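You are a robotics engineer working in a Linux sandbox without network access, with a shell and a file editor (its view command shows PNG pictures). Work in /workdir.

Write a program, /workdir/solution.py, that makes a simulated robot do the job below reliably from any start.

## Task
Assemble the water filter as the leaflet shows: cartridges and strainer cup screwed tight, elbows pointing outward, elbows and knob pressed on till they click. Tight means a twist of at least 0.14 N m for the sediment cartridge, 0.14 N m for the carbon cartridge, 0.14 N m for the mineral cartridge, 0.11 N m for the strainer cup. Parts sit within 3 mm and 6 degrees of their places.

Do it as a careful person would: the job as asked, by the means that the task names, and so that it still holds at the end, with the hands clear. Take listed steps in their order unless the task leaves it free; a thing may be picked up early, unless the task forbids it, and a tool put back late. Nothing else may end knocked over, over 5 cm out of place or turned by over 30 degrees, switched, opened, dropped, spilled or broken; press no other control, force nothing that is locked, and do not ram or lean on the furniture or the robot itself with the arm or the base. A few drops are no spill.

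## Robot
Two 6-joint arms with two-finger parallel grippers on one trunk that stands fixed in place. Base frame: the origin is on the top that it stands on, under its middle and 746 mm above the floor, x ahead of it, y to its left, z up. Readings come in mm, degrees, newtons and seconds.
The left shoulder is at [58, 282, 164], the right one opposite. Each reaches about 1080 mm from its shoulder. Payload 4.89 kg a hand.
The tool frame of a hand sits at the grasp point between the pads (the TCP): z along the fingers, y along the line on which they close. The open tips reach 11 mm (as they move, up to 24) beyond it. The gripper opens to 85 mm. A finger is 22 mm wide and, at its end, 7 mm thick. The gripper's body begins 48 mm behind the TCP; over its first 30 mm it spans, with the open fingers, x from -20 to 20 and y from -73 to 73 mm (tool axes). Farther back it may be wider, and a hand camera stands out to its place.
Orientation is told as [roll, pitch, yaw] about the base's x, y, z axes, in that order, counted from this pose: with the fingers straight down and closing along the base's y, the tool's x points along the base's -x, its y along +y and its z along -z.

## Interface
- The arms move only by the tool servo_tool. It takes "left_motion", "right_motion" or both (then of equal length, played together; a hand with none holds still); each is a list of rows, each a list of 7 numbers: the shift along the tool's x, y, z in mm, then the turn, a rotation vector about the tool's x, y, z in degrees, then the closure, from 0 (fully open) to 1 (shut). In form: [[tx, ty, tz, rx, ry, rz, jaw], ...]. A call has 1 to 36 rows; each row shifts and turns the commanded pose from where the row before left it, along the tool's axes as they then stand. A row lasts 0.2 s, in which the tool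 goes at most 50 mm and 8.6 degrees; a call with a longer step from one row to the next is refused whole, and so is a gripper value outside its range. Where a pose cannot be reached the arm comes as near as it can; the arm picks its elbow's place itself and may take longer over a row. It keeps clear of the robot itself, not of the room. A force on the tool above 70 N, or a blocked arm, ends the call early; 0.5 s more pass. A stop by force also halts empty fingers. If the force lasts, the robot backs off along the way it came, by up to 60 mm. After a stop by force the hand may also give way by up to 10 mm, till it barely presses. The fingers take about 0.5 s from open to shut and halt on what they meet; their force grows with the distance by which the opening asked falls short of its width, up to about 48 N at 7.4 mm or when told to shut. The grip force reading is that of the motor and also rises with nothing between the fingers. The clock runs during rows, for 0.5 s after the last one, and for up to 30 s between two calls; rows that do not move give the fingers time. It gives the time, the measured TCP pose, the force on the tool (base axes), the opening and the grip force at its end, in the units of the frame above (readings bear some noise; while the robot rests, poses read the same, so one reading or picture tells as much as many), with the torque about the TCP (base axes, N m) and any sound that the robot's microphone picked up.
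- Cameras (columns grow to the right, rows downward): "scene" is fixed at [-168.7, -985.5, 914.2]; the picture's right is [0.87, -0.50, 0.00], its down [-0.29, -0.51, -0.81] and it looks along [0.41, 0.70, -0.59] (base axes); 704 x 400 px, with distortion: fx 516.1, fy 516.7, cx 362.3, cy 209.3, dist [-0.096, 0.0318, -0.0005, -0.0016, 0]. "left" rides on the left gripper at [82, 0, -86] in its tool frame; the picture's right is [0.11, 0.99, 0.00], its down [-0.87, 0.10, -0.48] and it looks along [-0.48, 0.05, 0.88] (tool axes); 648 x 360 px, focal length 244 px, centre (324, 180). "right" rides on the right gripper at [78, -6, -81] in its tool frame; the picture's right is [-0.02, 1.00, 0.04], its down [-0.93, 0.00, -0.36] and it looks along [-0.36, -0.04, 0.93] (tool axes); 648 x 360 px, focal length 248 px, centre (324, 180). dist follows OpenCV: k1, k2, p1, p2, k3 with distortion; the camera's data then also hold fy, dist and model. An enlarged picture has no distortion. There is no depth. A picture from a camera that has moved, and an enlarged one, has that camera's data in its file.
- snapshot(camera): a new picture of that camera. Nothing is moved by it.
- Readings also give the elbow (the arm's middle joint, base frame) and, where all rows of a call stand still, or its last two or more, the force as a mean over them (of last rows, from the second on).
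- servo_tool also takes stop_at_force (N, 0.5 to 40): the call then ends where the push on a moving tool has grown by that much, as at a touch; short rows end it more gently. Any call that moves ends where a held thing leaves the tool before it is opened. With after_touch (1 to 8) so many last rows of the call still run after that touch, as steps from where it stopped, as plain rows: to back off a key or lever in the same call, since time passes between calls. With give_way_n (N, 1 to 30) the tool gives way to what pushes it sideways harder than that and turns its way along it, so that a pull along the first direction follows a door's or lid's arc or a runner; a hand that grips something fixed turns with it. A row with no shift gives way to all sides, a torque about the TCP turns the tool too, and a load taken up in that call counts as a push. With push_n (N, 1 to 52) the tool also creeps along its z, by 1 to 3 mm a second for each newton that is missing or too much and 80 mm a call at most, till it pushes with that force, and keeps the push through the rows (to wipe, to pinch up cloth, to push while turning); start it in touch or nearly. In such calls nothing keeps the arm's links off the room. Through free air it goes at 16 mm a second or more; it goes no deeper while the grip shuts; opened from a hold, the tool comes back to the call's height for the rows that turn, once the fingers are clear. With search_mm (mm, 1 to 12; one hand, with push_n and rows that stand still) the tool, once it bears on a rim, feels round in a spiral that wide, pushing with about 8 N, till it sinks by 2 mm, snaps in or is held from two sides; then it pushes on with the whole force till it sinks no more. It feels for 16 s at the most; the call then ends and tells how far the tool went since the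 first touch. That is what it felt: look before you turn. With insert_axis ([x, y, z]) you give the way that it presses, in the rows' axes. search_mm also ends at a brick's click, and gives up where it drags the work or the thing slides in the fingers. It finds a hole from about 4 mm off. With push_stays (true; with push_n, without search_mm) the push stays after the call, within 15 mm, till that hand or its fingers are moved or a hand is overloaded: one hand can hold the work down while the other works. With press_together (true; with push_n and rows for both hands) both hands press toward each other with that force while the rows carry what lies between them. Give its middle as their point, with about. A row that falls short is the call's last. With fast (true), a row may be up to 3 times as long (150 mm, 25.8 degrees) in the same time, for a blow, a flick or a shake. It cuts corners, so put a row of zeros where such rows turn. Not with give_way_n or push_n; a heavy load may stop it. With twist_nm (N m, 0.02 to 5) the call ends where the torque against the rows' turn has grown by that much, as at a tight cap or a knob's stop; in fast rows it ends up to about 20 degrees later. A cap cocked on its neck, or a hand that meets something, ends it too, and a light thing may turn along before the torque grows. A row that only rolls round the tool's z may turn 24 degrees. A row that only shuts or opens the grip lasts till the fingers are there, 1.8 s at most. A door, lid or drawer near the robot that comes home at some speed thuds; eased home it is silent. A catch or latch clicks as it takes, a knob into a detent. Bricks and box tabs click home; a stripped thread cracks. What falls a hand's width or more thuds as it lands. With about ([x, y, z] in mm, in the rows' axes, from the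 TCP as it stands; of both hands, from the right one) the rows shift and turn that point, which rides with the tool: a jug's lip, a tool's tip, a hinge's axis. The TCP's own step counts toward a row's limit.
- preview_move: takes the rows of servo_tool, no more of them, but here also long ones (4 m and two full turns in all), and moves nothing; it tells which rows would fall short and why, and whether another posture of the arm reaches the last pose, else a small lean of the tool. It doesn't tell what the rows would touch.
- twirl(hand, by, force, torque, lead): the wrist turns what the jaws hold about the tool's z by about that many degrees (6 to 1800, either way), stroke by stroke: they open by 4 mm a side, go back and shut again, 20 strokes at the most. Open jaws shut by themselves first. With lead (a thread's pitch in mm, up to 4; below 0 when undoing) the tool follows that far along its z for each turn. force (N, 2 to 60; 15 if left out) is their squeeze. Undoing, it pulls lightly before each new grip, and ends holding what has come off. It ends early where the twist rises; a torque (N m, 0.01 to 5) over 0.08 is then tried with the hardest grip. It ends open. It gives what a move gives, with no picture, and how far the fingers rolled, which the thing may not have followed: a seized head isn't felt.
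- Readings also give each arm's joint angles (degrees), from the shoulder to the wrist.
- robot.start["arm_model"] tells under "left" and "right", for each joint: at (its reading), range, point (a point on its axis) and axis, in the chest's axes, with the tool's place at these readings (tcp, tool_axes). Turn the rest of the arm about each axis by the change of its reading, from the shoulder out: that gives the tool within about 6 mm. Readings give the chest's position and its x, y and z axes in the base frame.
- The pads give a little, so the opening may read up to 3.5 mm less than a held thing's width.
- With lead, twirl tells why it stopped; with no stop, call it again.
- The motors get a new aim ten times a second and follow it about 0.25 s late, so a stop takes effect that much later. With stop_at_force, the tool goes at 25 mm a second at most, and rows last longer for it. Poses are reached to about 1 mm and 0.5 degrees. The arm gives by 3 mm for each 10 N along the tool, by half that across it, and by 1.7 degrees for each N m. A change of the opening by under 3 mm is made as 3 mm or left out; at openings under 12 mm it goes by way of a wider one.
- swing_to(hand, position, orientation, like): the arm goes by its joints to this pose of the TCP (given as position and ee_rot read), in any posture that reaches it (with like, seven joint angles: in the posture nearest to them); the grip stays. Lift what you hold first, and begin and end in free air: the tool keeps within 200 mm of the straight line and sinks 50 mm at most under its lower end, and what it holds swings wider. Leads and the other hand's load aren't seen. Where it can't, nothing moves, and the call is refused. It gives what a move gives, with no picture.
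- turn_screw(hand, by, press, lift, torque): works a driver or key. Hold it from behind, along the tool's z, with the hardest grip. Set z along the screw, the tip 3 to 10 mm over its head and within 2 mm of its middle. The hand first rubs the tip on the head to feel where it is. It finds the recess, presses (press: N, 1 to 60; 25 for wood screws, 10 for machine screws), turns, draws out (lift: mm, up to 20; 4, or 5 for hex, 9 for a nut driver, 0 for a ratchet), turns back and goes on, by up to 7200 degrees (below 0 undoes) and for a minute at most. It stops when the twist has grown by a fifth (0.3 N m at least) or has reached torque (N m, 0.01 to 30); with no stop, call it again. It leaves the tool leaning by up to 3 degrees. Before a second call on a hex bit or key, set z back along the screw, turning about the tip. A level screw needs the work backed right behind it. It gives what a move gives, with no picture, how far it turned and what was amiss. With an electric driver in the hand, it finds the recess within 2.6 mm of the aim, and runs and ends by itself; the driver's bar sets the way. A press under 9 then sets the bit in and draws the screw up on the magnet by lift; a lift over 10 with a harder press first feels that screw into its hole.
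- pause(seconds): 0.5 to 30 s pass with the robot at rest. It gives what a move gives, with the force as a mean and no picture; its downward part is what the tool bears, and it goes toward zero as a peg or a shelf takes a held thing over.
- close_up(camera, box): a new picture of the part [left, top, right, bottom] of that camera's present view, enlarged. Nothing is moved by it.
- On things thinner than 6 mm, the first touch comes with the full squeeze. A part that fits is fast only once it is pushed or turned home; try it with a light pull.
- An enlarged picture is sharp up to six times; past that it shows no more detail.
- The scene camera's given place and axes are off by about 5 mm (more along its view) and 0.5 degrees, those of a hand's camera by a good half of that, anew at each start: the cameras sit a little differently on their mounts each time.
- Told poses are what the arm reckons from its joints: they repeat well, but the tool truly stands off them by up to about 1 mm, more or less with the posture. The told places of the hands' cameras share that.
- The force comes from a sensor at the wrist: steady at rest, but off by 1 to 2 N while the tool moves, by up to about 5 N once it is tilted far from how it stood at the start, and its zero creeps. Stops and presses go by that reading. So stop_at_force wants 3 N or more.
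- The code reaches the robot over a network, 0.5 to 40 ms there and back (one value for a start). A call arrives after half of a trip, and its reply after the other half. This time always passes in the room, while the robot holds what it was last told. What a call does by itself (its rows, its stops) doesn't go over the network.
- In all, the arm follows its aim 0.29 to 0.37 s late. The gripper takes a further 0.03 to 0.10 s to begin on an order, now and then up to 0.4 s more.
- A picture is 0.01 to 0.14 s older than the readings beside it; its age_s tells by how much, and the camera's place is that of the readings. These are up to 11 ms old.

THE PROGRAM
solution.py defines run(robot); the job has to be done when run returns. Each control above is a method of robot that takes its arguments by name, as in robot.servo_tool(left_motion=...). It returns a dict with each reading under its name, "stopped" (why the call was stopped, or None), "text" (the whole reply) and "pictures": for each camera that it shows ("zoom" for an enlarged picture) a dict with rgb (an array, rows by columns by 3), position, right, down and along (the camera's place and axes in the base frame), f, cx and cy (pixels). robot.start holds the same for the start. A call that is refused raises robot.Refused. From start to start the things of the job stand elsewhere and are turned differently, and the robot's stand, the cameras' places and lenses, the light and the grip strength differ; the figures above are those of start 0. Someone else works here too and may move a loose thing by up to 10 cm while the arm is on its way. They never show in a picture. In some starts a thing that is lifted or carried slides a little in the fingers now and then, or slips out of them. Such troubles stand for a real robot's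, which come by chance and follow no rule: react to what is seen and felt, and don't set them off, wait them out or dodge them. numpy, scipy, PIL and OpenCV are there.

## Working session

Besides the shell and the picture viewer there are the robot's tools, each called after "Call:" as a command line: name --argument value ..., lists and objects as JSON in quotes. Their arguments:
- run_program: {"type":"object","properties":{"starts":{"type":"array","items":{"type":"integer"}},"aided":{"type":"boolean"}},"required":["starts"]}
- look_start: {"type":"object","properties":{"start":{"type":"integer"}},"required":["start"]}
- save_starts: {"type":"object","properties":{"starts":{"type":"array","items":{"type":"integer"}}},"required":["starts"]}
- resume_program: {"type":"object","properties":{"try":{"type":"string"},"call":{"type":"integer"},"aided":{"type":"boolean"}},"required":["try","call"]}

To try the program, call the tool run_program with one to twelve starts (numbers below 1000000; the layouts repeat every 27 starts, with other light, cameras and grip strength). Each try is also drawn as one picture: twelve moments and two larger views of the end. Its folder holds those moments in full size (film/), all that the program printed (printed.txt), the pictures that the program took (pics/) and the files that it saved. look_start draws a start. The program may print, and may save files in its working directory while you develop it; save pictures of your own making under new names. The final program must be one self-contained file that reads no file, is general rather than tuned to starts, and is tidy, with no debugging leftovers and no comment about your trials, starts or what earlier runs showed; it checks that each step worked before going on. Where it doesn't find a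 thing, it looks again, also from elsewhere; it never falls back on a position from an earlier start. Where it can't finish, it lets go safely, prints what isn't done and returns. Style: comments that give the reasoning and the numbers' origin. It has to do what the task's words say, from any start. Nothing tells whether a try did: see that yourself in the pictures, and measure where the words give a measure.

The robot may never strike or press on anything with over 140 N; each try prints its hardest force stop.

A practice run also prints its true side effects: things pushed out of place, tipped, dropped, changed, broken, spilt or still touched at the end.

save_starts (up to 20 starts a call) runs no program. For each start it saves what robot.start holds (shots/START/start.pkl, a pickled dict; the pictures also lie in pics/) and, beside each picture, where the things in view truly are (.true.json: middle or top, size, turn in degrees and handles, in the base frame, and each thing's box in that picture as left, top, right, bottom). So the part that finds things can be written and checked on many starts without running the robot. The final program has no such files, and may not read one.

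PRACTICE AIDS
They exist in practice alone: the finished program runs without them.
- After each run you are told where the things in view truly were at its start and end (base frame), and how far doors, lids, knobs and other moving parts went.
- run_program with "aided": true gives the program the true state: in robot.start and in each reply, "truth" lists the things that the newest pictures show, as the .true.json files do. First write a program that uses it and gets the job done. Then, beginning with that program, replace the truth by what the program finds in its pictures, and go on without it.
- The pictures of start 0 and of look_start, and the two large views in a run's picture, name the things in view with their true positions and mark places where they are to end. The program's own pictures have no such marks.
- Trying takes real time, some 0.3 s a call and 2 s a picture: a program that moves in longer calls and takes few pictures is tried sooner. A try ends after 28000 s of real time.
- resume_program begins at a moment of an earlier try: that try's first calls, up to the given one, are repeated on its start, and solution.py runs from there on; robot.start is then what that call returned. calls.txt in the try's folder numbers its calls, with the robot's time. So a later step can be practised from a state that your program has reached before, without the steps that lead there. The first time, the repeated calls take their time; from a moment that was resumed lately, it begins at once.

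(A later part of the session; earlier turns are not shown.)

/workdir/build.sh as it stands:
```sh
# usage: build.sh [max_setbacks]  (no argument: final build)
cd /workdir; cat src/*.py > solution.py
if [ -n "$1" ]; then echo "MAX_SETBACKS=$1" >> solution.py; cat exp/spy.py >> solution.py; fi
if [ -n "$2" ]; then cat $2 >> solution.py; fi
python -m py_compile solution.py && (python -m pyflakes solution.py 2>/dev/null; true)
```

View /tmp/o.png

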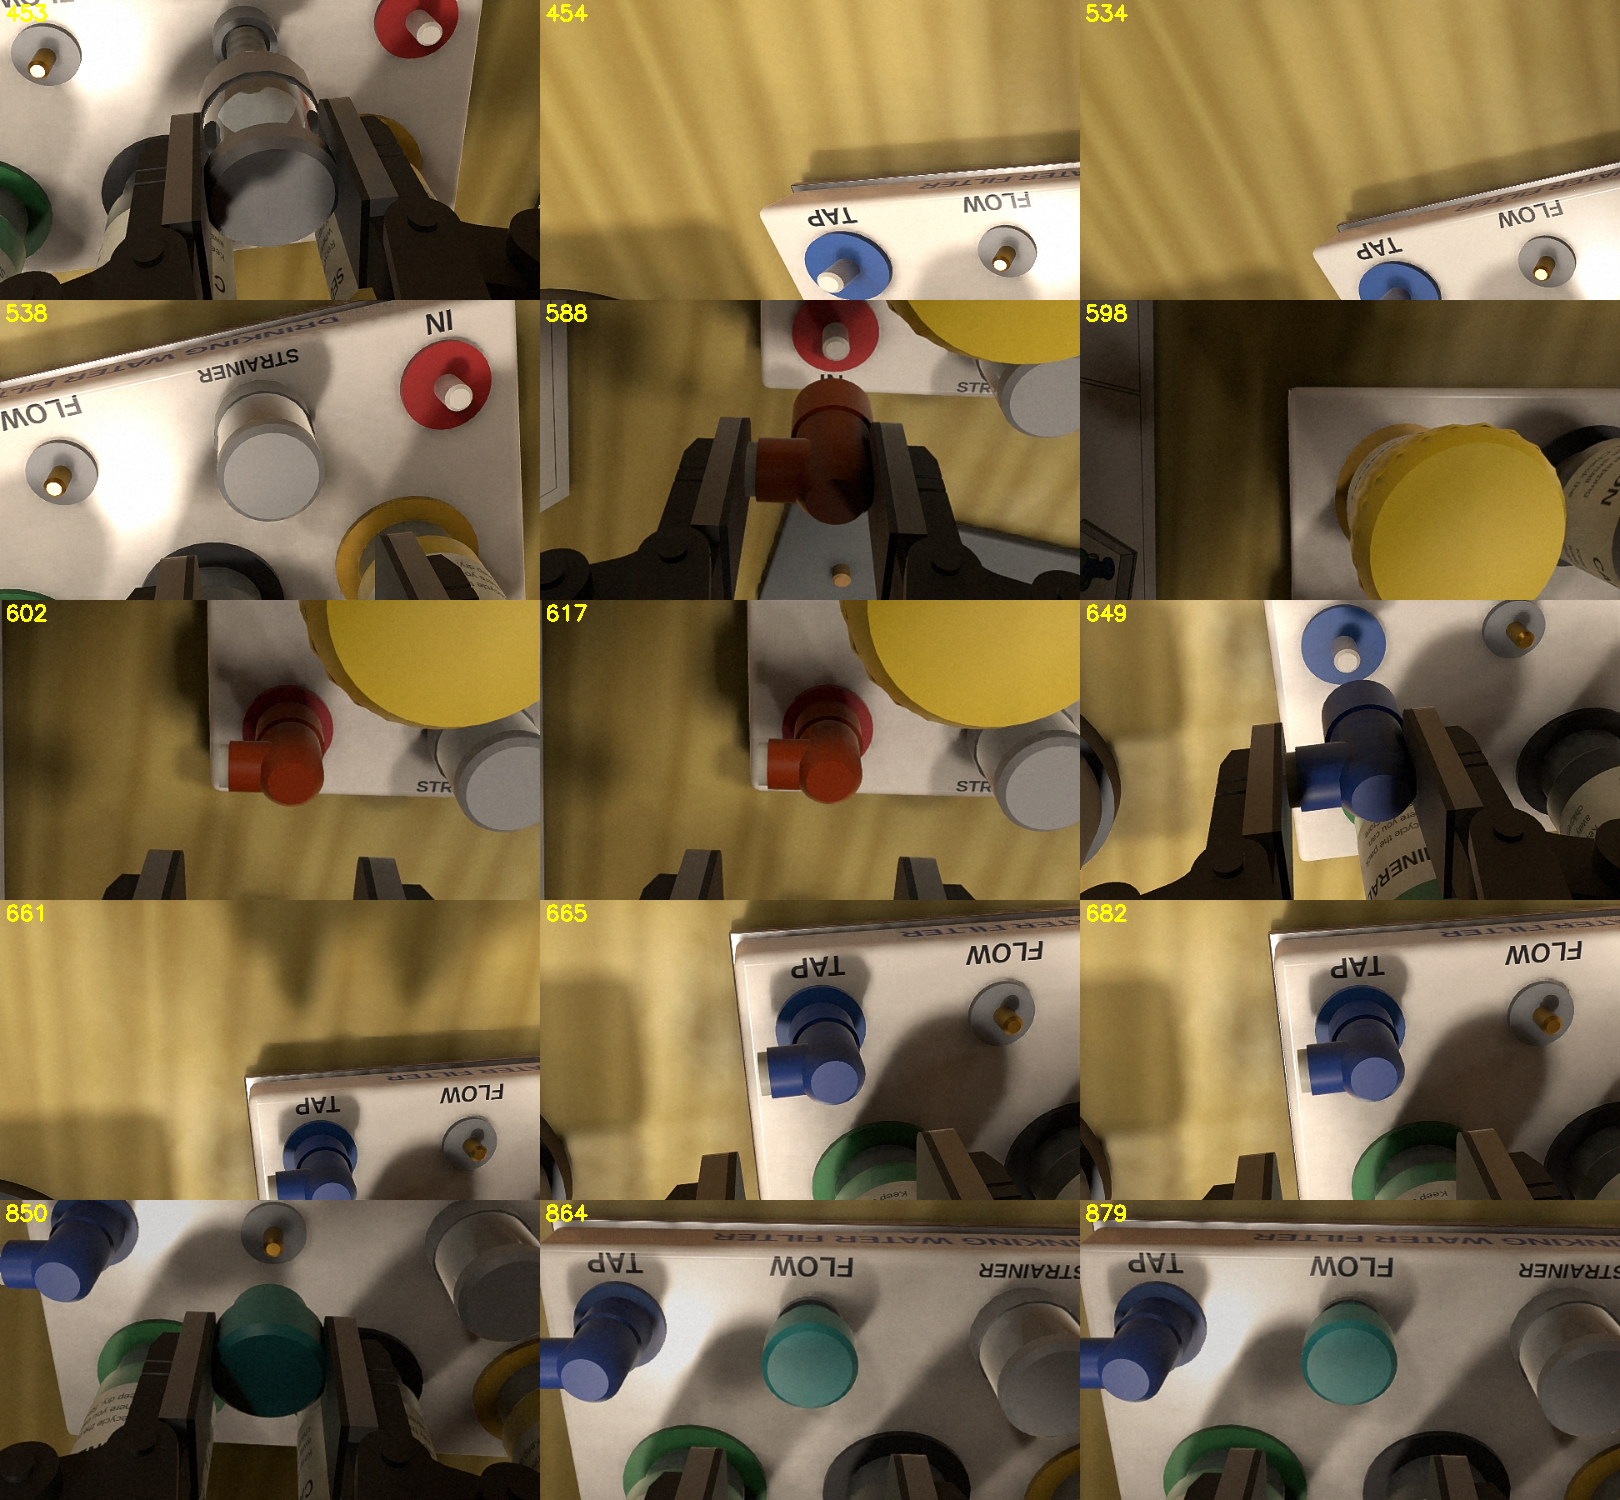

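```bash
cd /workdir; grep -B5 -A1 "passed its limit" runs/*/log.txt | sed 's/(the readings are from after the stop)//' | cut -c1-230
```

```text
runs/014_start0/log.txt-    #593 1060 l n3 [231.0 90.4 77.5] [0.3 0.9 -161.1] F[0.6 6.3 24.9] Mz0.26 w32.8/48 
runs/014_start0/log.txt-    #594 1061 l n3 [231.0 90.3 77.4] [0.2 1.0 -161.1] F[-2.4 8.0 34.4] Mz0.21 w32.8/48 
runs/014_start0/log.txt-    #595 1063 l n3 [230.9 90.3 77.2] [0.1 1.0 -161.1] F[-3.3 8.5 42.3] Mz0.18 w32.8/48 
runs/014_start0/log.txt-    #596 1064 l n3 [230.8 90.3 73.4] [0.3 1.1 -161.5] F[-2.2 8.2 37.2] Mz0.00 w32.8/48 
runs/014_start0/log.txt-    #597 1065 l n3 [230.9 90.3 73.4] [0.3 1.1 -161.5] F[-2.6 9.3 43.8] Mz-0.06 w32.8/48 
runs/014_start0/log.txt:    #598 1066 l n3 [230.9 90.4 70.5] [0.8 1.1 -161.7] F[1.0 0.5 1.2] Mz-0.11 w32.8/48 : the force on the tool passed its limit at 80 N  stops so far: 1, the hardest at 80 N
runs/014_start0/log.txt-    #599 1068 l n3 [231.0 90.4 70.5] [0.6 0.9 -162.0] F[-0.9 2.2 9.2] Mz-0.29 w32.8/48  stops so far: 1, the hardest at 80 N
--
runs/014_start12/log.txt-    #643 1100 l n3 [276.1 -65.7 64.6] [-0.2 -0.4 84.6] F[-7.0 7.6 41.0] Mz0.07 w28.4/57 
runs/014_start12/log.txt-    #644 1101 l n3 [276.1 -66.1 62.3] [-0.2 -0.4 84.6] F[-7.5 7.4 41.4] Mz0.07 w28.4/57 
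runs/014_start12/log.txt-    #645 1103 l n3 [276.3 -66.5 59.6] [-0.2 -0.6 84.6] F[-7.3 5.0 42.2] Mz0.09 w28.4/57 
runs/014_start12/log.txt-    #646 1104 l n3 [276.0 -67.0 56.8] [-0.2 -0.7 84.6] F[-7.4 5.2 42.2] Mz0.07 w28.0/57 
runs/014_start12/log.txt-    #647 1105 l n3 [276.1 -67.1 54.0] [-0.3 -0.6 84.6] F[-6.6 3.0 42.8] Mz0.08 w28.0/56 
runs/014_start12/log.txt:    #648 1106 l n3 [275.8 -67.0 53.3] [-0.1 -0.3 84.5] F[-0.3 -0.6 1.4] Mz0.03 w28.0/57 : the force on the tool passed its limit at 72 N  stops so far: 1, the hardest at 72 N
runs/014_start12/log.txt-    #649 1107 l n3 [275.8 -67.0 53.3] [-0.2 -0.4 84.6] F[-1.3 0.9 8.4] Mz0.02 w28.0/57  stops so far: 1, the hardest at 72 N
runs/014_start12/log.txt-    #650 1109 l n3 [275.9 -67.0 53.3] [-0.2 -0.4 84.6] F[-2.9 2.8 16.7] Mz0.03 w28.0/57  stops so far: 1, the hardest at 72 N
runs/014_start12/log.txt-    #651 1110 l n3 [275.9 -67.0 53.3] [-0.2 -0.4 84.6] F[-4.1 4.8 24.1] Mz0.03 w28.0/57  stops so far: 1, the hardest at 72 N
runs/014_start12/log.txt-    #652 1111 l n3 [275.9 -67.0 53.3] [-0.2 -0.4 84.5] F[-5.4 6.7 32.0] Mz0.03 w28.0/56  stops so far: 1, the hardest at 72 N
runs/014_start12/log.txt-    #653 1112 l n3 [275.9 -67.0 53.3] [-0.3 -0.4 84.6] F[-7.0 8.2 39.3] Mz0.03 w28.0/57  stops so far: 1, the hardest at 72 N
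runs/014_start12/log.txt:    #654 1113 l n3 [275.6 -67.0 53.3] [-0.2 -0.2 84.6] F[-1.0 -0.5 1.8] Mz0.01 w28.0/57 : the force on the tool passed its limit at 70 N  stops so far: 2, the hardest at 72 N
runs/014_start12/log.txt-    #655 1114 l n3 [275.6 -67.0 53.3] [-0.2 -0.3 84.6] F[-1.7 0.8 8.9] Mz0.00 w28.0/57  stops so far: 2, the hardest at 72 N
runs/014_start12/log.txt-    #656 1116 l n3 [275.6 -67.0 53.3] [-0.2 -0.3 84.6] F[-3.3 3.0 16.6] Mz0.02 w28.0/56  stops so far: 2, the hardest at 72 N
runs/014_start12/log.txt-    #657 1117 l n3 [275.6 -67.0 53.3] [-0.2 -0.3 84.6] F[-4.7 5.1 24.2] Mz0.00 w28.0/56  stops so far: 2, the hardest at 72 N
runs/014_start12/log.txt-    #658 1118 l n3 [275.6 -67.0 53.3] [-0.1 -0.4 84.6] F[-5.4 6.2 32.1] Mz0.07 w28.0/57  stops so far: 2, the hardest at 72 N
runs/014_start12/log.txt-    #659 1120 l n3 [275.6 -67.1 53.3] [-0.2 -0.4 84.6] F[-7.3 7.8 39.9] Mz0.05 w28.0/56  stops so far: 2, the hardest at 72 N
runs/014_start12/log.txt:    #660 1120 l n3 [275.0 -66.8 53.3] [-0.1 -0.2 84.6] F[-0.2 -1.3 2.4] Mz0.01 w28.0/57 : the force on the tool passed its limit at 70 N  stops so far: 3, the hardest at 72 N
runs/014_start12/log.txt-    #661 1122 l n3 [275.0 -66.8 53.3] [-0.1 -0.2 84.6] F[-1.5 0.8 9.9] Mz0.02 w28.0/57  stops so far: 3, the hardest at 72 N
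--
runs/019_start13/log.txt-    #677 1130 r n17 [405.7 -475.4 70.5] [-0.7 41.6 -19.8] F[-1.6 0.3 1.8] Mz0.03 w43.5/0 
runs/019_start13/log.txt-    #678 1131 r n2 stop=8.0 [405.9 -475.1 70.7] [-0.6 41.6 -19.7] F[-1.7 0.2 1.5] Mz0.01 w43.5/0 
runs/019_start13/log.txt-  inspect red  [342.9 -457.9 5.3] lean94.2 ERR[1.6 0.0 3.6] 0.2 q0.43 v82
runs/019_start13/log.txt-    #680 1133 r n3 [402.1 -473.3 63.0] [0.7 41.7 -19.8] F[-1.6 0.0 2.5] Mz0.00 w43.5/0 
runs/019_start13/log.txt-    #681 1137 r n16 stop=8.0 [367.0 -460.5 21.3] [1.4 41.8 -18.9] F[-1.7 -0.2 1.4] Mz-0.03 w43.5/0 
runs/019_start13/log.txt:    #682 1138 r n2 [367.3 -460.7 21.7] [1.5 41.9 -18.9] F[-1.5 0.1 0.6] Mz0.01 w28.4/0 : the force on the tool passed its limit at 70 N  stops so far: 1, the hardest at 70 N
runs/019_start13/log.txt-    #683 1140 r n9 stop=8.0 [366.7 -460.2 52.1] [1.5 41.9 -18.9] F[-2.2 -0.2 1.3] Mz-0.06 w0.0/39  stops so far: 1, the hardest at 70 N
--
runs/021_start14/log.txt-    #616 1062 l n3 [445.3 -6.8 96.3] [0.0 0.6 94.6] F[-2.0 0.9 11.6] Mz0.01 w0.0/47 
runs/021_start14/log.txt-    #617 1064 l n3 [445.3 -7.1 96.2] [0.0 0.5 94.6] F[-3.4 2.5 16.4] Mz0.01 w0.0/47 
runs/021_start14/log.txt-    #618 1065 l n3 [445.4 -7.2 96.1] [-0.1 0.5 94.6] F[-4.6 3.5 23.6] Mz0.00 w0.0/47 
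runs/021_start14/log.txt-    #619 1066 l n3 [445.2 -7.3 96.0] [-0.2 0.5 94.6] F[-3.4 3.5 28.0] Mz0.02 w0.0/47 
runs/021_start14/log.txt-    #620 1067 l n3 [445.7 -7.4 95.8] [-0.3 0.5 94.6] F[-4.2 3.9 34.3] Mz0.00 w0.0/48 
runs/021_start14/log.txt:    #621 1068 l n3 [446.1 -6.9 95.4] [0.1 0.6 94.6] F[-0.3 -0.1 1.5] Mz-0.01 w0.0/47 : the force on the tool passed its limit at 70 N  heard: snap stops so far: 1, the hardest at 70 N
runs/021_start14/log.txt-    #622 1070 l n6 [446.0 -7.3 125.6] [0.0 0.7 94.6] F[0.7 -0.6 -1.0] Mz-0.02 w0.0/41  stops so far: 1, the hardest at 70 N
--
runs/024_start4/log.txt-    #883 1520 r n3 [328.1 184.6 98.1] [-0.5 0.7 175.4] F[-0.3 -1.5 11.3] Mz-0.01 w0.0/42 
runs/024_start4/log.txt-    #884 1521 r n3 [328.2 184.7 98.0] [-0.5 0.7 175.4] F[-1.2 -3.0 15.8] Mz-0.01 w0.0/43 
runs/024_start4/log.txt-    #885 1522 r n3 [328.3 184.9 97.9] [-0.5 0.7 175.4] F[-2.3 -4.6 22.4] Mz0.00 w0.0/43 
runs/024_start4/log.txt-    #886 1524 r n3 [328.3 184.8 97.8] [-0.7 0.7 175.4] F[-2.2 -3.6 26.4] Mz-0.01 w0.0/42 
runs/024_start4/log.txt-    #887 1525 r n3 [328.5 185.0 97.7] [-0.7 0.7 175.4] F[-3.0 -4.2 32.4] Mz-0.01 w0.0/43 
runs/024_start4/log.txt:    #888 1526 r n3 [328.6 185.1 97.1] [-0.6 0.8 175.4] F[-0.2 -2.2 3.6] Mz-0.01 w0.0/43 : the force on the tool passed its limit at 70 N  heard: snap stops so far: 1, the hardest at 70 N
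runs/024_start4/log.txt-    #889 1528 r n6 [328.8 185.2 127.0] [-0.8 0.9 175.4] F[0.5 0.7 -0.4] Mz-0.03 w0.0/42  stops so far: 1, the hardest at 70 N
```

```bash
cd /workdir; grep -h -B4 "heard: snap" runs/041*/log.txt | cut -c1-130 | head -70;  awk '{d=$2-p;p=$2; if(($1>=603&&$1<=613)||($1>=654&&$1<=678)||($1>=855&&$1<=875)||($1>=700&&$1<=718)) printf "%d:%s%.1f ",$1,substr($4,1,1),d}' runs/043_start584/calls.txt
```

```text
    #585 1050 r n3 [244.4 182.6 98.4] [-0.1 0.3 6.7] F[-0.6 -1.7 15.2] Mz0.01 w0.0/39 
    #586 1051 r n3 [244.4 182.8 98.1] [-0.1 0.2 6.7] F[-1.5 -2.3 21.5] Mz0.00 w0.0/39 
    #587 1052 r n3 [244.6 183.5 98.2] [-0.1 0.3 6.7] F[-2.0 -2.8 25.8] Mz0.00 w0.0/38 
    #588 1054 r n3 [244.7 183.7 98.0] [0.0 0.2 6.7] F[-1.7 -2.2 30.0] Mz0.01 w0.0/39 
    #589 1055 r n3 [244.1 182.8 97.0] [-0.1 0.2 6.7] F[-3.6 -7.6 36.8] Mz0.01 w0.0/38  heard: snap
--
    #661 1177 r n8 stop=4.0 [268.3 -22.9 98.5] [0.2 -0.9 7.2] F[0.7 -0.5 -0.6] Mz0.02 w0.0/38 : F
    #662 1178 r n3 [268.4 -22.8 98.4] [0.2 -0.9 7.2] F[0.4 -0.9 4.0] Mz0.02 w0.0/38 
    #663 1179 r n3 [268.5 -22.5 98.3] [0.2 -0.8 7.2] F[-1.0 -2.9 11.7] Mz0.01 w0.0/40 
    #664 1180 r n3 [268.6 -22.0 98.2] [0.2 -0.7 7.2] F[-2.1 -3.4 17.3] Mz0.02 w0.0/39 
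    #665 1182 r n3 [268.4 -22.9 97.3] [0.2 -0.7 7.2] F[-2.7 -5.3 24.1] Mz0.01 w0.0/39  heard: snap
--
    #703 1227 r n8 stop=4.0 [260.2 43.7 86.4] [-0.6 -0.8 7.2] F[0.9 -0.6 -0.6] Mz0.03 w0.0/34 : F
    #704 1228 r n3 [260.1 43.8 86.2] [-0.5 -0.7 7.2] F[0.5 -1.8 4.4] Mz0.03 w0.0/39 
    #705 1229 r n3 [260.2 43.9 86.0] [-0.6 -0.7 7.2] F[-0.6 -3.2 12.3] Mz0.02 w0.0/39 
    #706 1231 r n3 [260.1 44.2 86.0] [-0.6 -0.7 7.2] F[-1.5 -3.8 16.8] Mz0.03 w0.0/39 
    #707 1232 r n3 [260.0 43.8 85.2] [-0.6 -0.6 7.2] F[-1.5 -6.3 22.8] Mz0.05 w0.0/39  heard: snap
--
    #586 1058 r n3 [232.0 83.2 97.5] [-0.2 0.6 20.6] F[-2.2 -2.0 17.1] Mz0.03 w0.0/54 
    #587 1059 r n3 [232.0 83.3 97.3] [-0.2 0.6 20.6] F[-3.0 -2.8 24.2] Mz0.03 w0.0/54 
    #588 1060 r n3 [232.1 83.6 97.1] [-0.2 0.7 20.6] F[-3.6 -3.3 28.9] Mz0.03 w0.0/54 
    #589 1061 r n3 [232.3 84.3 97.0] [-0.1 0.6 20.6] F[-3.8 -2.6 33.7] Mz0.02 w0.0/54 
    #590 1063 r n3 [231.8 83.4 96.1] [-0.2 0.6 20.7] F[-6.3 -7.7 39.9] Mz0.05 w0.0/54  heard: snap
--
    #731 1273 r n8 stop=4.0 [304.6 -115.3 97.5] [0.5 0.2 21.2] F[-1.6 0.8 0.8] Mz0.03 w0.0/51 : F
    #732 1274 r n3 [304.9 -115.1 97.4] [0.5 0.2 21.2] F[-1.8 0.7 5.4] Mz0.03 w0.0/51 
    #733 1276 r n3 [305.2 -114.8 97.3] [0.5 0.2 21.2] F[-4.3 -0.6 13.6] Mz0.03 w0.0/54 
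    #734 1277 r n3 [305.3 -115.0 97.2] [0.6 0.2 21.2] F[-4.2 0.3 18.8] Mz0.03 w0.0/53 
    #735 1278 r n3 [304.9 -114.8 96.2] [0.4 0.3 21.1] F[-6.9 -3.5 25.1] Mz-0.03 w0.0/54  heard: snap
--
    #778 1336 l n3 [281.0 -52.6 84.9] [0.0 -0.6 20.6] F[-2.2 2.5 12.5] Mz-0.01 w0.0/54 
    #779 1337 l n3 [281.1 -52.7 84.9] [0.0 -0.6 20.6] F[-3.0 3.7 17.7] Mz-0.01 w0.0/54 
    #780 1338 l n3 [281.1 -52.9 84.7] [0.0 -0.6 20.6] F[-4.1 4.4 22.6] Mz0.00 w0.0/54 
    #781 1340 l n3 [281.3 -53.5 84.4] [0.0 -0.6 20.6] F[-4.4 4.2 28.9] Mz0.00 w0.0/47 
    #782 1341 l n3 [281.3 -52.9 83.8] [0.0 -0.5 20.6] F[-5.7 6.2 34.1] Mz-0.01 w0.0/53  heard: snap
--
    #971 1581 l n3 [310.3 -32.0 104.0] [-0.1 0.1 -82.6] F[-1.0 0.0 11.1] Mz0.02 w0.0/44 
    #972 1582 l n3 [310.4 -32.8 103.9] [0.0 0.3 -82.6] F[-0.8 2.4 16.6] Mz0.02 w0.0/45 
    #973 1583 l n3 [310.4 -32.8 103.8] [0.0 0.2 -82.6] F[-1.4 3.0 23.6] Mz0.01 w0.0/45 
    #974 1584 l n3 [310.7 -32.9 103.7] [0.0 0.2 -82.6] F[-1.7 3.0 28.1] Mz0.01 w0.0/44 
    #975 1586 l n3 [310.5 -32.4 102.9] [0.0 0.2 -82.6] F[-3.7 4.8 33.4] Mz0.02 w0.0/45  heard: snap
--
    #1049 1705 r n3 [94.1 -60.3 104.0] [0.5 -0.2 -82.0] F[-1.2 -1.2 5.7] Mz0.04 w0.0/45 
    #1050 1706 r n3 [94.2 -60.0 103.9] [0.5 -0.2 -82.0] F[-2.5 -3.4 14.1] Mz0.03 w0.0/45 
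    #1051 1707 r n3 [94.4 -60.1 103.9] [0.5 -0.1 -82.0] F[-3.1 -3.1 19.7] Mz0.03 w0.0/45 
    #1052 1708 r n3 [94.7 -59.8 103.6] [0.5 -0.2 -82.0] F[-3.6 -3.7 27.2] Mz0.05 w0.0/45 
    #1053 1710 r n3 [94.3 -60.2 102.9] [0.5 -0.3 -82.0] F[-3.3 -5.8 30.9] Mz0.06 w0.0/45  heard: snap
--
    #1114 1815 l n3 [163.8 -52.7 91.3] [-0.1 -0.9 -87.3] F[-0.1 2.0 7.2] Mz0.02 w0.0/45 
    #1115 1816 l n3 [164.0 -52.8 91.2] [-0.1 -0.8 -87.3] F[-0.8 3.6 12.8] Mz0.01 w0.0/44 
    #1116 1817 l n3 [164.1 -52.8 91.1] [-0.1 -0.7 -87.3] F[-1.7 5.1 17.9] Mz0.01 w0.0/45 
    #1117 1818 l n3 [164.3 -52.9 91.0] [-0.1 -0.7 -87.3] F[-2.9 6.9 25.8] Mz0.01 w0.0/45 
    #1118 1820 l n3 [164.1 -52.5 89.8] [-0.2 -0.5 -87.2] F[-4.1 9.1 29.4] Mz0.03 w0.0/45  heard: snap
--
    #596 1068 r n3 [150.4 70.1 96.3] [0.7 0.3 -86.5] F[-1.9 -3.0 18.6] Mz0.04 w0.0/37 
    #597 1070 r n3 [150.6 70.3 96.3] [0.7 0.3 -86.4] F[-2.2 -4.8 26.1] Mz0.05 w0.0/38 
    #598 1071 r n3 [150.8 70.2 96.2] [0.8 0.4 -86.5] F[-2.0 -4.0 30.7] Mz0.06 w0.0/38 
    #599 1072 r n3 [151.3 70.3 96.1] [0.8 0.5 -86.4] F[-1.7 -4.3 35.1] Mz0.05 w0.0/38 
    #600 1074 r n3 [150.6 69.9 95.2] [0.7 0.3 -86.4] F[-3.8 -9.2 41.6] Mz0.11 w0.0/38  heard: snap
--
    #675 1204 r n3 [352.1 83.1 96.3] [0.7 -0.1 93.5] F[-1.5 -0.5 17.3] Mz0.04 w0.0/38 
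    #676 1205 r n3 [351.9 83.3 96.2] [0.5 -0.1 93.5] F[-0.9 -2.2 24.0] Mz0.04 w0.0/38 
    #677 1207 r n3 [352.2 83.3 96.1] [0.6 -0.1 93.5] F[-3.0 -2.8 28.8] Mz0.03 w0.0/38 
    #678 1208 r n3 [352.4 83.7 95.9] [0.5 0.0 93.5] F[-2.0 -3.4 32.9] Mz0.03 w0.0/38 
    #679 1209 r n3 [352.3 83.6 95.4] [0.6 0.1 93.5] F[-3.6 -6.9 38.3] Mz0.01 w0.0/38  heard: snap
--
    #717 1255 r n8 stop=4.0 [286.5 77.7 84.8] [-0.4 -0.4 98.5] F[0.1 0.3 3.1] Mz0.04 w0.0/37 
    #718 1256 r n3 [286.5 77.8 84.7] [-0.4 -0.4 98.5] F[-0.6 -0.5 8.1] Mz0.03 w0.0/38 
    #719 1258 r n3 [286.6 77.9 84.6] [-0.5 -0.3 98.5] F[-1.8 -1.9 15.4] Mz0.03 w0.0/37 
    #720 1259 r n3 [286.7 78.0 84.5] [-0.5 -0.3 98.5] F[-2.9 -3.2 20.2] Mz0.04 w0.0/38 
603:s1.4 604:s2.9 605:s2.1 606:s1.3 607:s1.3 608:s1.3 609:s1.2 610:s1.9 611:s1.5 612:s1.3 613:c0.0 654:s1.6 655:s2.0 656:s1.7 657:s2.7 658:s3.3 659:s1.2 660:s2.3 661:c0.1 662:c0.0 663:c0.0 664:c0.1 665:c0.3 666:s1.4 667:s2.9 668:s1.9 669:s1.3 670:s1.2 671:s1.3 672:s1.3 673:s1.3 674:s1.2 675:s1.9 676:s1.5 677:s1.3 678:c0.0 700:s1.3 701:s2.3 702:p0.8 703:s6.1 704:s1.1 705:p0.2 706:s6.9 707:s5.2 708:c0.0 709:s1.4 710:s3.9 711:s1.5 712:s2.5 713:p0.2 714:s1.6 715:s1.5 716:s2.3 717:p0.1 718:s4.5 855:s1.5 856:s2.1 857:s3.2 858:s1.3 859:s2.3 860:c0.1 861:c0.0 862:c0.0 863:c0.1 864:c0.2 865:s1.4 866:s2.9 867:s2.2 868:s1.3 869:s1.3 870:s1.3 871:s1.3 872:s1.9 873:s1.5 874:s1.5 875:c0.0 
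```

```bash
cd /workdir; sh build.sh 8; tail -3 solution.py
```

```text
    try: _tr(s,*a,**k)
    except NoWay as e: say('  NOWAY',e,V(a[1][:3,3]));raise
Pilot.travel=_travel
```

Call:
run_program --starts '[584]' --aided true

```text
start 584: the program ran to its end; ended at 1658 s after 952 calls; force stops 0; side effects: none; picture: runs/047_start584/film.png
truly, at the start (base frame, mm): filter manifold middle [252.0, 28.0, 13.0], turned -180.0 degrees; mesh strainer middle [297.0, -240.0, 13.0], turned -86.0 degrees; sediment cartridge middle [309.0, 190.0, 21.0], turned 9.0 degrees; carbon cartridge middle [373.0, 360.0, 12.0], turned -88.0 degrees; mineral cartridge middle [53.0, 249.0, 12.0], turned -24.0 degrees; strainer cup middle [268.0, -120.0, 6.0], turned 76.0 degrees; red elbow middle [359.0, -227.0, 0.0], turned 126.0 degrees; blue elbow middle [358.0, -275.0, 0.0], turned -93.0 degrees; flow knob middle [119.0, -272.0, 11.0], turned -61.0 degrees; water filter leaflet middle [530.0, -38.0, 123.0], turned -98.0 degrees; cartridge board middle [253.0, 232.0, -2.0], turned -101.0 degrees; fittings board middle [219.0, -223.0, -2.0], turned -96.0 degrees
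truly, at the end (base frame, mm): filter manifold middle [252.0, 30.0, 13.0], turned -179.0 degrees; mesh strainer middle [284.0, 69.0, 36.0], turned -55.0 degrees; sediment cartridge middle [326.0, 5.0, 75.0], turned 61.0 degrees; carbon cartridge middle [252.0, 4.0, 75.0], turned -82.0 degrees; mineral cartridge middle [178.0, 3.0, 75.0], turned 30.0 degrees; strainer cup middle [285.0, 69.0, 41.0], turned 39.0 degrees; red elbow middle [351.0, 70.0, 42.0], turned -180.0 degrees; blue elbow middle [152.0, 67.0, 42.0], turned -178.0 degrees; flow knob middle [218.0, 68.0, 37.0], turned -25.0 degrees
The filter is assembled.
```

```bash
cd /workdir; sh build.sh; cmp solution.py old/solution_v10.py && echo restored; L=runs/047_start584/log.txt; grep -E "^MOVE|^!!|offer|sink|seat" $L | cut -c1-140; grep -B7 "heard: snap" $L | cut -c1-120
```

```text
restored
MOVE 258 #190 sediment cartridge left 0 put [287.8 213.6 -0.1] lean 0 slant 45>45 w45.3/57.3
MOVE 312 #211 sediment cartridge left 0 mount slant 0>0 w45.3/57.3
!! 335.1 #225 Setback: stopped in row 5 (left hand): the held thing left the tool; the commanded pose is now the measured one.
MOVE 412 #290 sediment cartridge right 0 put [327.2 246.3 22.5] lean 90 slant 31>8 w44.7/56.7
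MOVE 466 #311 sediment cartridge left 0 put [288.2 213.6 -0.1] lean 0 slant 37>52 w45.3/57.3
MOVE 515 #333 sediment cartridge left 0 mount slant 0>0 w45.3/57.3
  offer above 7.1
  sink above 7.1
  seat sedi [326.5 2.0 75.6] lean0.2 ERR[0.5 0.0 0.6] 0.2 misfit[0.2 -0.1 0.2] q0.44 v68
MOVE 613 #377 carbon cartridge left 0 put [290.3 224.5 -0.1] lean 0 slant 23>67 w45.0/57.0
MOVE 646 #396 carbon cartridge left 0 mount slant 0>0 w45.3/57.3
  offer above 6.8
  sink above 6.8
  seat carb [252.2 1.5 76.1] lean0.2 ERR[0.2 0.5 1.1] 0.2 misfit[0.1 0.4 0.2] q0.42 v75
MOVE 746 #441 mineral cartridge left 0 put [288.2 213.6 -0.1] lean 0 slant 23>67 w45.3/57.3
!! 771.7 #455 Setback: stopped in row 5 (left hand): the held thing left the tool; the commanded pose is now the measured one.
MOVE 850 #521 mineral cartridge left 0 put [288.9 213.9 -0.1] lean 0 slant 23>67 w45.3/57.3
MOVE 895 #540 mineral cartridge left 0 mount slant 0>0 w45.3/57.3
  offer above 6.9
  sink above 6.9
  seat mine [177.8 0.7 75.8] lean0.2 ERR[0.8 -0.3 0.8] 0.2 misfit[0.2 0.1 0.2] q0.43 v93
MOVE 997 #584 mesh strainer right 0 mount slant 0>0 w12.9/24.9
  offer above 1.2
  sink above 1.2
  seat mesh [284.1 66.1 37.8] lean1.1 ERR[0.1 0.1 1.8] 1.1 misfit[0.2 1.0 1.1] q0.40 v98
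MOVE 1042 #613 strainer cup right 0 put [340.0 -400.0 -9.4] lean 0 slant 32>60 w29.5/41.5
MOVE 1089 #631 strainer cup left 0 mount slant 0>0 w29.5/41.5
  seat mesh [283.6 66.2 38.0] lean1.0 ERR[-0.4 0.2 2.0] 1.0 misfit[0.3 1.2 1.0] q0.45 v103
  offer above 7.0
  sink above 7.0
  seat stra [285.0 68.9 42.0] lean1.0 ERR[0.0 -0.1 1.0] 1.0 misfit[0.4 0.5 1.0] q0.41 v107
MOVE 1300 #745 red elbow right 0 put [345.8 -410.3 2.0] lean 94 slant 9>8 w35.1/47.1
MOVE 1342 #764 red elbow right 0 put [360.0 -400.0 -9.4] lean 0 slant 34>60 w31.5/43.5
MOVE 1386 #782 red elbow right 0 mount slant 0>0 w29.4/41.4
  offer above 2.6
  sink above 2.6
  seat red  [345.8 69.7 43.4] lean0.8 ERR[0.7 -0.3 0.4] 0.8 misfit[0.2 1.9 0.8] q0.32 v116
  seat red  [345.9 69.8 42.0] lean1.0 ERR[-0.1 -0.2 0.1] 1.0 misfit[0.5 0.5 1.1] q0.30 v118
MOVE 1442 #824 blue elbow left 0 put [288.9 213.9 -0.1] lean 0 slant 27>67 w31.5/43.5
MOVE 1491 #843 blue elbow left 0 mount slant 0>0 w29.4/41.4
  offer above 3.1
  sink above 3.1
  seat blue [157.4 66.9 43.8] lean0.6 ERR[0.4 -0.3 0.9] 0.6 misfit[0.0 2.3 1.2] q0.44 v125
  seat blue [157.3 66.7 41.9] lean0.5 ERR[0.3 -0.5 -0.1] 0.5 misfit[0.1 0.4 1.2] q0.42 v127
MOVE 1546 #887 flow knob right 0 put [340.0 -400.0 -9.4] lean 0 slant 30>30 w27.6/39.6
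MOVE 1586 #906 flow knob left 0 mount slant 0>0 w27.6/39.6
  offer above 2.1
  sink above 2.1
  seat flow [218.1 68.0 38.5] lean0.1 ERR[0.1 -0.0 0.5] 0.1 misfit[0.1 2.6 0.1] q0.44 v134
  seat flow [218.3 68.1 37.2] lean0.3 ERR[0.3 0.1 0.2] 0.3 misfit[0.1 1.2 0.3] q0.45 v136
!! 1658.5 #952 The filter is assembled.
  seat red  [345.8 69.7 43.4] lean0.8 ERR[0.7 -0.3 0.4] 0.8 misfit[0.2 1.9 0.8] q0.32 v116
    #810 1427 r n2 [351.9 68.5 131.1] [-0.5 0.0 -89.4] F[0.9 -1.0 0.1] Mz-0.01 w0.0/44 
    #811 1430 r n11 stop=8.0 [346.1 69.2 91.2] [-0.5 0.0 -89.4] F[1.0 -1.0 1.2] Mz0.03 w0.0/44 
    #812 1432 r n8 stop=4.0 [346.4 69.6 84.7] [-0.5 0.0 -89.4] F[-0.1 -1.1 1.7] Mz0.04 w0.0/45 : F
    #813 1433 r n3 [346.6 69.8 84.6] [-0.5 0.1 -89.4] F[-0.1 -1.4 5.7] Mz0.03 w0.0/52 
    #814 1434 r n3 [347.1 70.2 84.4] [-0.4 0.1 -89.4] F[-0.9 -2.6 13.0] Mz0.03 w0.0/52 
    #815 1436 r n3 [347.0 70.0 84.3] [-0.3 0.2 -89.4] F[-0.1 -2.3 17.3] Mz0.04 w0.0/52 
    #816 1437 r n3 [346.5 69.9 83.3] [-0.3 0.1 -89.5] F[-1.1 -4.6 22.9] Mz0.03 w0.0/52  heard: snap
--
    #872 1532 l n11 stop=8.0 [157.5 67.0 92.8] [0.5 0.7 -88.5] F[0.7 0.0 0.5] Mz0.00 w0.0/44 
    #873 1534 l n8 stop=4.0 [157.5 67.3 85.0] [0.5 0.7 -88.5] F[1.1 -0.8 1.0] Mz0.00 w0.0/44 : F
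    #874 1535 l n3 [157.5 67.2 84.9] [0.5 0.7 -88.5] F[0.2 0.3 6.0] Mz0.00 w0.0/52 
    #875 1536 l n3 [157.6 67.0 84.7] [0.5 0.7 -88.5] F[-0.9 2.5 14.8] Mz0.00 w0.0/52 
    #876 1538 l n3 [157.7 66.9 84.6] [0.5 0.7 -88.5] F[-1.8 3.9 20.6] Mz0.00 w0.0/52 
    #877 1539 l n3 [157.8 66.7 84.4] [0.5 0.6 -88.5] F[-3.1 3.4 28.8] Mz0.00 w0.0/52 
    #878 1540 l n3 [158.1 66.4 84.2] [0.6 0.7 -88.5] F[-1.6 4.4 33.7] Mz-0.01 w0.0/52 
    #879 1542 l n3 [158.2 66.7 83.4] [0.6 0.7 -88.5] F[-3.4 5.8 37.7] Mz0.00 w0.0/52  heard: snap
--
  inspect mani [252.2 29.9 13.3] lean0.0 ERR[0.2 -0.1 0.6] yaw0.2 s0.925/0.924 q0.42 v133
  seat flow [218.1 68.0 38.5] lean0.1 ERR[0.1 -0.0 0.5] 0.1 misfit[0.1 2.6 0.1] q0.44 v134
    #936 1638 l n2 [217.5 67.8 124.5] [0.4 -0.4 -84.0] F[1.1 0.8 -0.3] Mz-0.01 w0.0/49 
    #937 1641 l n11 stop=8.0 [217.9 67.2 80.2] [0.4 -0.4 -84.0] F[-0.2 0.3 0.3] Mz0.01 w0.0/49 
    #938 1643 l n8 stop=4.0 [218.3 67.0 73.8] [0.4 -0.4 -84.0] F[0.6 0.0 1.0] Mz0.01 w0.0/49 : F
    #939 1644 l n3 [218.4 66.9 73.7] [0.5 -0.4 -84.0] F[0.4 0.9 5.5] Mz0.01 w0.0/52 
    #940 1646 l n3 [218.7 66.8 73.5] [0.5 -0.4 -84.0] F[-1.2 2.4 14.1] Mz0.01 w0.0/52 
    #941 1647 l n3 [218.5 67.0 72.5] [0.4 -0.2 -84.0] F[-3.1 4.2 17.8] Mz0.01 w0.0/52  heard: snap
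```

```bash
cd /workdir; L=runs/047_start584/log.txt; awk '/^MOVE.*strainer cup.*mount/{f=1} /^MOVE.*red/{f=0} f' $L | cut -c1-150 | sed -n 8,60p
```

```text
    #640 1113 l n3 [339.8 -400.4 86.2] [0.2 0.4 -119.9] F[0.1 -0.2 -0.2] Mz0.02 w42.0/0 
    #641 1117 l n16 stop=8.0 [340.0 -400.5 31.7] [-0.1 -0.3 -120.4] F[0.8 0.6 0.7] Mz0.01 w42.0/0 
    #642 1118 l n2 [340.0 -400.5 31.9] [-0.1 -0.3 -120.4] F[0.7 0.6 0.7] Mz0.03 w28.8/62 
    #643 1121 l n8 stop=8.0 [339.8 -400.1 61.5] [-0.1 -0.3 -120.4] F[1.0 0.7 -0.4] Mz0.00 w28.8/62 
    #645 1126 l n20 [282.6 65.6 181.8] [0.1 -0.3 -89.9] F[0.8 0.1 -0.6] Mz0.03 w28.8/62 
    #646 1128 l n6 stop=8.0 [282.0 65.6 163.8] [0.1 -0.3 -89.9] F[1.2 -0.4 0.0] Mz0.00 w28.8/62 
  inspect mani [251.2 26.8 13.3] lean0.0 ERR[0.2 -0.2 0.6] yaw0.9 s0.925/0.924 q0.51 v102
  seat mesh [283.6 66.2 38.0] lean1.0 ERR[-0.4 0.2 2.0] 1.0 misfit[0.3 1.2 1.0] q0.45 v103
    #653 1132 l n9 stop=8.0 [284.8 65.8 108.7] [0.1 -0.3 -89.9] F[1.0 -0.2 0.6] Mz0.01 w28.8/62 
  hold stra [285.1 66.3 87.0] lean0.7 ERR[0.1 0.3 1.0] 0.7 d[-0.1 0.2 -0.1][0.4 -0.7 -0.0] q0.34,0.34 v104
  inspect mani [251.5 26.6 13.3] lean0.0 ERR[0.5 -0.4 0.6] yaw0.9 s0.925/0.924 q0.49 v105
    #659 1134 l n3 [283.8 65.3 102.9] [0.2 0.2 -89.9] F[0.5 0.5 0.7] Mz0.01 w28.8/62 
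    #660 1136 l n7 stop=8.0 [284.2 65.5 80.8] [0.2 0.7 -89.4] F[0.5 0.5 0.7] Mz0.01 w28.8/62 
    #661 1138 l n16 stop=4.0 [284.3 65.7 70.2] [0.2 0.7 -89.3] F[0.1 0.6 0.6] Mz0.02 w28.8/62 : F
  offer above 7.0
  sink above 7.0
  arc 45
    #662 1140 l n3 push=12.0 twis=0.1 [284.1 65.7 70.0] [0.1 0.8 -110.4] F[-1.4 2.6 11.7] Mz0.04 w28.8/61 
    #663 1141 l n2 [284.1 65.7 70.0] [0.1 0.7 -110.4] F[1.2 0.4 0.4] Mz0.01 w36.8/0 
    #664 1144 l n11 [283.9 66.4 60.7] [0.1 -0.1 -65.2] F[0.5 0.6 -0.1] Mz0.00 w36.8/0 
    #665 1146 l n2 [284.0 66.6 62.4] [0.1 -0.1 -65.3] F[0.3 0.9 3.6] Mz-0.01 w29.5/62 
    #666 1148 l n6 push=12.0 twis=0.1 [284.2 66.6 62.1] [0.0 -0.1 -110.1] F[-1.5 2.3 10.8] Mz0.04 w29.5/61 
    #667 1149 l n2 [284.2 66.7 62.1] [0.0 -0.1 -110.1] F[1.0 -0.1 -0.2] Mz0.02 w36.0/0 
    #668 1152 l n11 [284.1 66.8 60.8] [0.0 -0.1 -65.6] F[0.0 0.2 0.1] Mz0.00 w36.0/0 
    #669 1153 l n2 [284.0 66.8 61.9] [0.0 0.0 -65.6] F[-2.8 1.2 1.8] Mz-0.01 w28.8/62 
    #670 1156 l n6 push=12.0 twis=0.1 [284.1 66.9 61.6] [0.0 -0.1 -110.3] F[-6.6 -0.3 11.0] Mz0.05 w28.8/62 
    #671 1157 l n2 [284.0 66.9 61.6] [0.0 0.0 -110.3] F[0.3 0.6 0.1] Mz0.01 w36.8/0 
    #672 1160 l n11 [285.8 66.6 61.9] [0.0 0.0 -65.4] F[0.1 -0.9 -0.1] Mz0.00 w36.8/0 
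    #673 1162 l n2 [284.5 66.1 62.0] [-0.2 0.0 -65.5] F[-3.9 -1.5 1.3] Mz0.00 w29.5/61 
    #674 1164 l n6 push=12.0 twis=0.1 [283.6 66.1 61.7] [-0.2 -0.1 -110.5] F[-8.3 0.3 12.7] Mz0.03 w29.5/61 
    #675 1165 l n2 [283.6 66.1 61.7] [-0.2 -0.1 -110.5] F[0.7 0.2 -0.4] Mz-0.01 w37.2/0 
    #676 1168 l n11 [286.7 67.8 61.1] [0.2 0.3 -65.4] F[0.5 -0.1 0.0] Mz0.01 w37.2/0 
    #677 1170 l n2 [284.5 67.2 61.6] [-0.1 0.3 -65.4] F[-7.1 -1.3 1.6] Mz0.01 w28.8/62 
    #678 1172 l n6 push=12.0 twis=0.1 [284.2 67.2 61.2] [-0.1 0.2 -110.1] F[-10.5 1.1 12.3] Mz0.02 w28.8/62 
    #679 1174 l n2 [284.1 67.2 61.2] [-0.1 0.3 -110.1] F[0.8 0.7 0.4] Mz0.00 w36.8/0 
    #680 1177 l n11 [287.6 66.8 62.0] [0.4 0.0 -65.7] F[0.1 -0.1 0.3] Mz0.01 w36.8/0 
    #681 1178 l n2 [285.6 66.0 61.9] [0.0 0.0 -65.8] F[-6.7 -2.6 0.2] Mz0.01 w29.5/62 
    #682 1180 l n6 push=12.0 twis=0.1 [283.8 66.0 61.7] [-0.1 -0.2 -110.2] F[-14.0 1.1 13.9] Mz0.05 w29.5/62 
    #683 1182 l n2 [283.7 66.1 61.6] [-0.1 -0.2 -110.2] F[0.9 0.6 -0.3] Mz0.00 w37.2/0 
    #684 1185 l n11 [287.9 67.0 62.2] [0.4 -0.1 -65.8] F[0.5 0.3 -0.2] Mz0.00 w37.2/0 
    #685 1186 l n2 [285.9 66.3 62.0] [0.0 0.0 -65.8] F[-6.9 -1.9 0.2] Mz0.05 w28.8/62 
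    #686 1188 l n6 push=12.0 twis=0.1 [284.4 66.1 61.6] [0.0 0.0 -110.4] F[-10.3 -0.8 7.6] Mz0.06 w28.8/62 
    #687 1190 l n2 [284.4 66.1 61.5] [0.0 0.0 -110.4] F[0.3 -0.3 -0.1] Mz0.00 w36.8/0 
    #688 1193 l n11 [287.9 66.5 62.2] [0.5 0.1 -65.8] F[0.5 -0.1 0.4] Mz0.01 w36.8/0 
    #689 1194 l n2 [286.2 65.9 62.3] [0.2 0.0 -65.4] F[-5.2 -1.8 1.4] Mz0.05 w29.5/62 
    #690 1196 l n6 push=12.0 twis=0.1 [284.4 66.0 61.9] [0.1 -0.1 -110.3] F[-10.4 4.8 13.2] Mz0.04 w29.5/62 
    #691 1198 l n2 [284.3 66.0 61.8] [0.1 -0.1 -110.4] F[0.8 0.9 0.3] Mz-0.02 w37.2/0 
    #692 1201 l n11 [287.1 66.4 62.3] [0.6 0.0 -65.6] F[0.7 -0.2 -0.4] Mz0.00 w37.2/0 
    #693 1203 l n2 [286.3 66.1 62.0] [0.3 0.0 -65.6] F[-2.0 -1.1 0.0] Mz0.04 w28.8/62 
    #694 1205 l n6 push=12.0 twis=0.1 [284.5 66.2 61.6] [0.2 0.0 -110.1] F[-7.4 7.3 10.9] Mz0.05 w28.8/62 
    #695 1206 l n2 [284.4 66.3 61.5] [0.2 0.0 -110.1] F[0.5 0.9 0.6] Mz0.02 w36.8/0 
    #696 1209 l n11 [286.4 65.2 62.3] [0.2 0.0 -65.6] F[0.6 0.3 0.2] Mz0.00 w36.8/0 
    #697 1210 l n2 [286.8 65.3 62.5] [0.2 0.0 -65.6] F[2.0 1.1 0.5] Mz-0.03 w29.5/61 
```

```bash
cd /workdir; for x in "014_start0 598" "014_start12 648" "014_start12 654" "014_start12 660" "019_start13 682" "021_start14 621" "024_start4 888"; do set -- $x; echo -n "$1: "; awk -v n=$2 '{d=$2-p;p=$2; if($1>=n-3&&$1<=n+1) printf "%d:%.1f ",$1,d}' runs/$1/calls.txt; echo; done; echo short calls in 043; awk '{d=$2-p;p=$2; if($4=="servo_tool"&&d<1.16) printf "%d:%.1f ",$1,d}' runs/043_start584/calls.txt; echo;  awk '{d=$2-p;p=$2; if($1>=190&&$1<=445&&$4=="servo_tool") printf "%d:%.1f ",$1,d}' runs/043_start584/calls.txt; echo; awk '{d=$2-p;p=$2; if($1>=540&&$4=="servo_tool") printf "%d:%.1f ",$1,d}' runs/043_start584/calls.txt
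```

```text
014_start0: 595:1.4 596:1.3 597:1.3 598:1.0 599:1.4 
014_start12: 645:1.3 646:1.2 647:1.3 648:1.1 649:1.2 
014_start12: 651:1.2 652:1.3 653:1.2 654:0.9 655:1.2 
014_start12: 657:1.2 658:1.2 659:1.3 660:0.9 661:1.3 
019_start13: 679:0.0 680:1.4 681:3.8 682:0.9 683:2.4 
021_start14: 618:1.3 619:1.2 620:1.2 621:1.3 622:1.8 
024_start4: 885:1.3 886:1.3 887:1.3 888:1.3 889:1.9 
short calls in 043
205:1.0 224:1.0 259:1.1 268:1.1 287:1.1 323:1.1 436:1.0 648:1.1 685:1.1 696:1.1 704:1.1 807:1.1 
192:3.1 193:1.3 195:3.7 196:5.7 199:1.5 200:3.9 201:1.9 202:2.5 204:4.6 205:1.0 208:1.8 209:3.9 210:1.3 211:2.3 212:1.6 214:3.9 215:2.2 218:1.4 219:3.9 220:2.0 221:2.5 223:2.3 224:1.0 231:1.7 232:2.1 233:2.2 234:6.1 235:2.1 236:7.9 237:5.5 238:2.0 239:8.3 240:2.1 241:1.7 242:7.9 243:5.5 244:1.2 245:4.8 246:1.3 247:1.3 248:1.9 249:6.9 250:1.3 251:2.3 256:2.3 258:3.5 259:1.1 262:1.4 263:3.9 264:1.9 265:2.3 267:5.3 268:1.1 271:2.0 272:3.9 273:1.3 274:2.3 275:1.5 277:4.8 278:2.2 281:1.4 282:3.9 283:1.9 284:2.3 286:2.3 287:1.1 294:1.6 295:2.1 296:2.3 297:5.6 298:2.1 299:7.9 300:5.5 301:1.9 302:9.9 303:2.1 304:1.7 305:7.9 306:5.5 307:1.3 308:3.6 309:1.3 310:1.3 311:2.0 312:7.7 313:1.3 314:2.3 320:2.3 322:6.5 323:1.1 326:1.5 327:3.9 328:2.0 329:2.3 331:5.3 332:1.5 335:2.0 336:4.1 337:1.2 338:2.3 339:1.6 341:4.9 342:2.3 345:1.4 346:3.9 347:1.3 348:2.2 350:3.3 351:4.3 358:1.6 359:2.0 360:2.3 361:6.5 362:2.1 363:8.0 364:5.4 365:2.0 366:13.1 367:2.1 368:1.7 369:7.9 370:5.5 371:1.9 372:3.5 373:1.3 374:1.3 375:1.3 376:6.9 377:1.3 378:2.3 384:4.5 385:1.5 387:4.3 388:4.5 390:1.4 391:3.9 392:1.3 393:2.3 395:3.7 396:4.4 402:1.6 403:2.1 404:2.3 405:2.6 406:1.8 407:2.3 413:2.6 415:8.0 416:1.2 417:5.8 419:1.5 420:3.9 421:1.7 422:2.5 424:8.0 425:1.9 427:2.0 428:4.0 429:1.2 430:2.4 432:6.1 433:1.3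 435:7.9 436:1.0 437:4.8 439:1.5 440:3.9 441:1.3 442:2.2 444:4.7 445:1.9 
540:5.1 541:1.3 543:4.5 544:5.4 546:1.5 547:3.8 548:1.3 549:2.3 551:2.6 552:2.6 554:1.9 555:3.9 556:1.3 557:2.3 558:1.9 560:7.9 561:1.7 562:5.8 564:1.4 565:3.9 566:1.3 567:2.3 569:4.7 570:2.7 572:1.7 573:4.1 574:1.3 575:2.3 576:1.5 578:6.7 579:4.9 581:1.4 582:3.9 583:1.5 584:2.3 586:4.7 587:4.0 593:1.6 594:2.1 595:3.3 596:1.3 597:2.3 603:1.4 604:2.9 605:2.1 606:1.3 607:1.3 608:1.3 609:1.2 610:1.9 611:1.5 612:1.3 619:5.7 620:1.3 622:5.5 623:4.7 625:1.4 626:3.9 627:1.7 628:2.5 630:5.9 631:5.6 633:2.0 634:3.8 635:1.3 636:2.3 637:1.3 639:4.3 640:4.5 642:1.4 643:3.9 644:1.3 645:2.3 647:4.7 648:1.1 654:1.6 655:2.0 656:1.7 657:2.7 658:3.3 659:1.2 660:2.3 666:1.4 667:2.9 668:1.9 669:1.3 670:1.2 671:1.3 672:1.3 673:1.3 674:1.2 675:1.9 676:1.5 677:1.3 684:5.1 685:1.1 687:4.5 688:5.3 690:1.4 691:3.9 692:1.3 693:2.3 695:2.5 696:1.1 698:1.7 699:3.9 700:1.3 701:2.3 703:6.1 704:1.1 706:6.9 707:5.2 709:1.4 710:3.9 711:1.5 712:2.5 714:1.6 715:1.5 716:2.3 718:4.5 722:3.9 730:2.7 738:2.5 746:4.1 748:4.1 756:2.9 764:2.3 772:2.5 780:2.9 788:2.7 796:3.9 799:3.9 802:4.6 804:5.6 806:7.3 807:1.1 809:1.4 810:3.9 811:1.3 812:2.5 814:4.5 815:2.7 817:1.8 818:3.6 819:1.3 820:2.3 821:2.0 823:5.7 824:5.9 826:1.4 827:3.9 828:1.3 829:2.3 831:4.5 832:2.7 834:1.7 835:3.8 836:1.3 837:2.3 838:1.6 840:4.7 841:5.2 843:1.4 844:3.9 845:1.2 846:2.4 848:5.1 849:3.9 855:1.5 856:2.1 857:3.2 858:1.3 859:2.3 865:1.4 866:2.9 867:2.2 868:1.3 869:1.3 870:1.3 871:1.3 872:1.9 873:1.5 874:1.5 880:2.0 882:4.9 
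```

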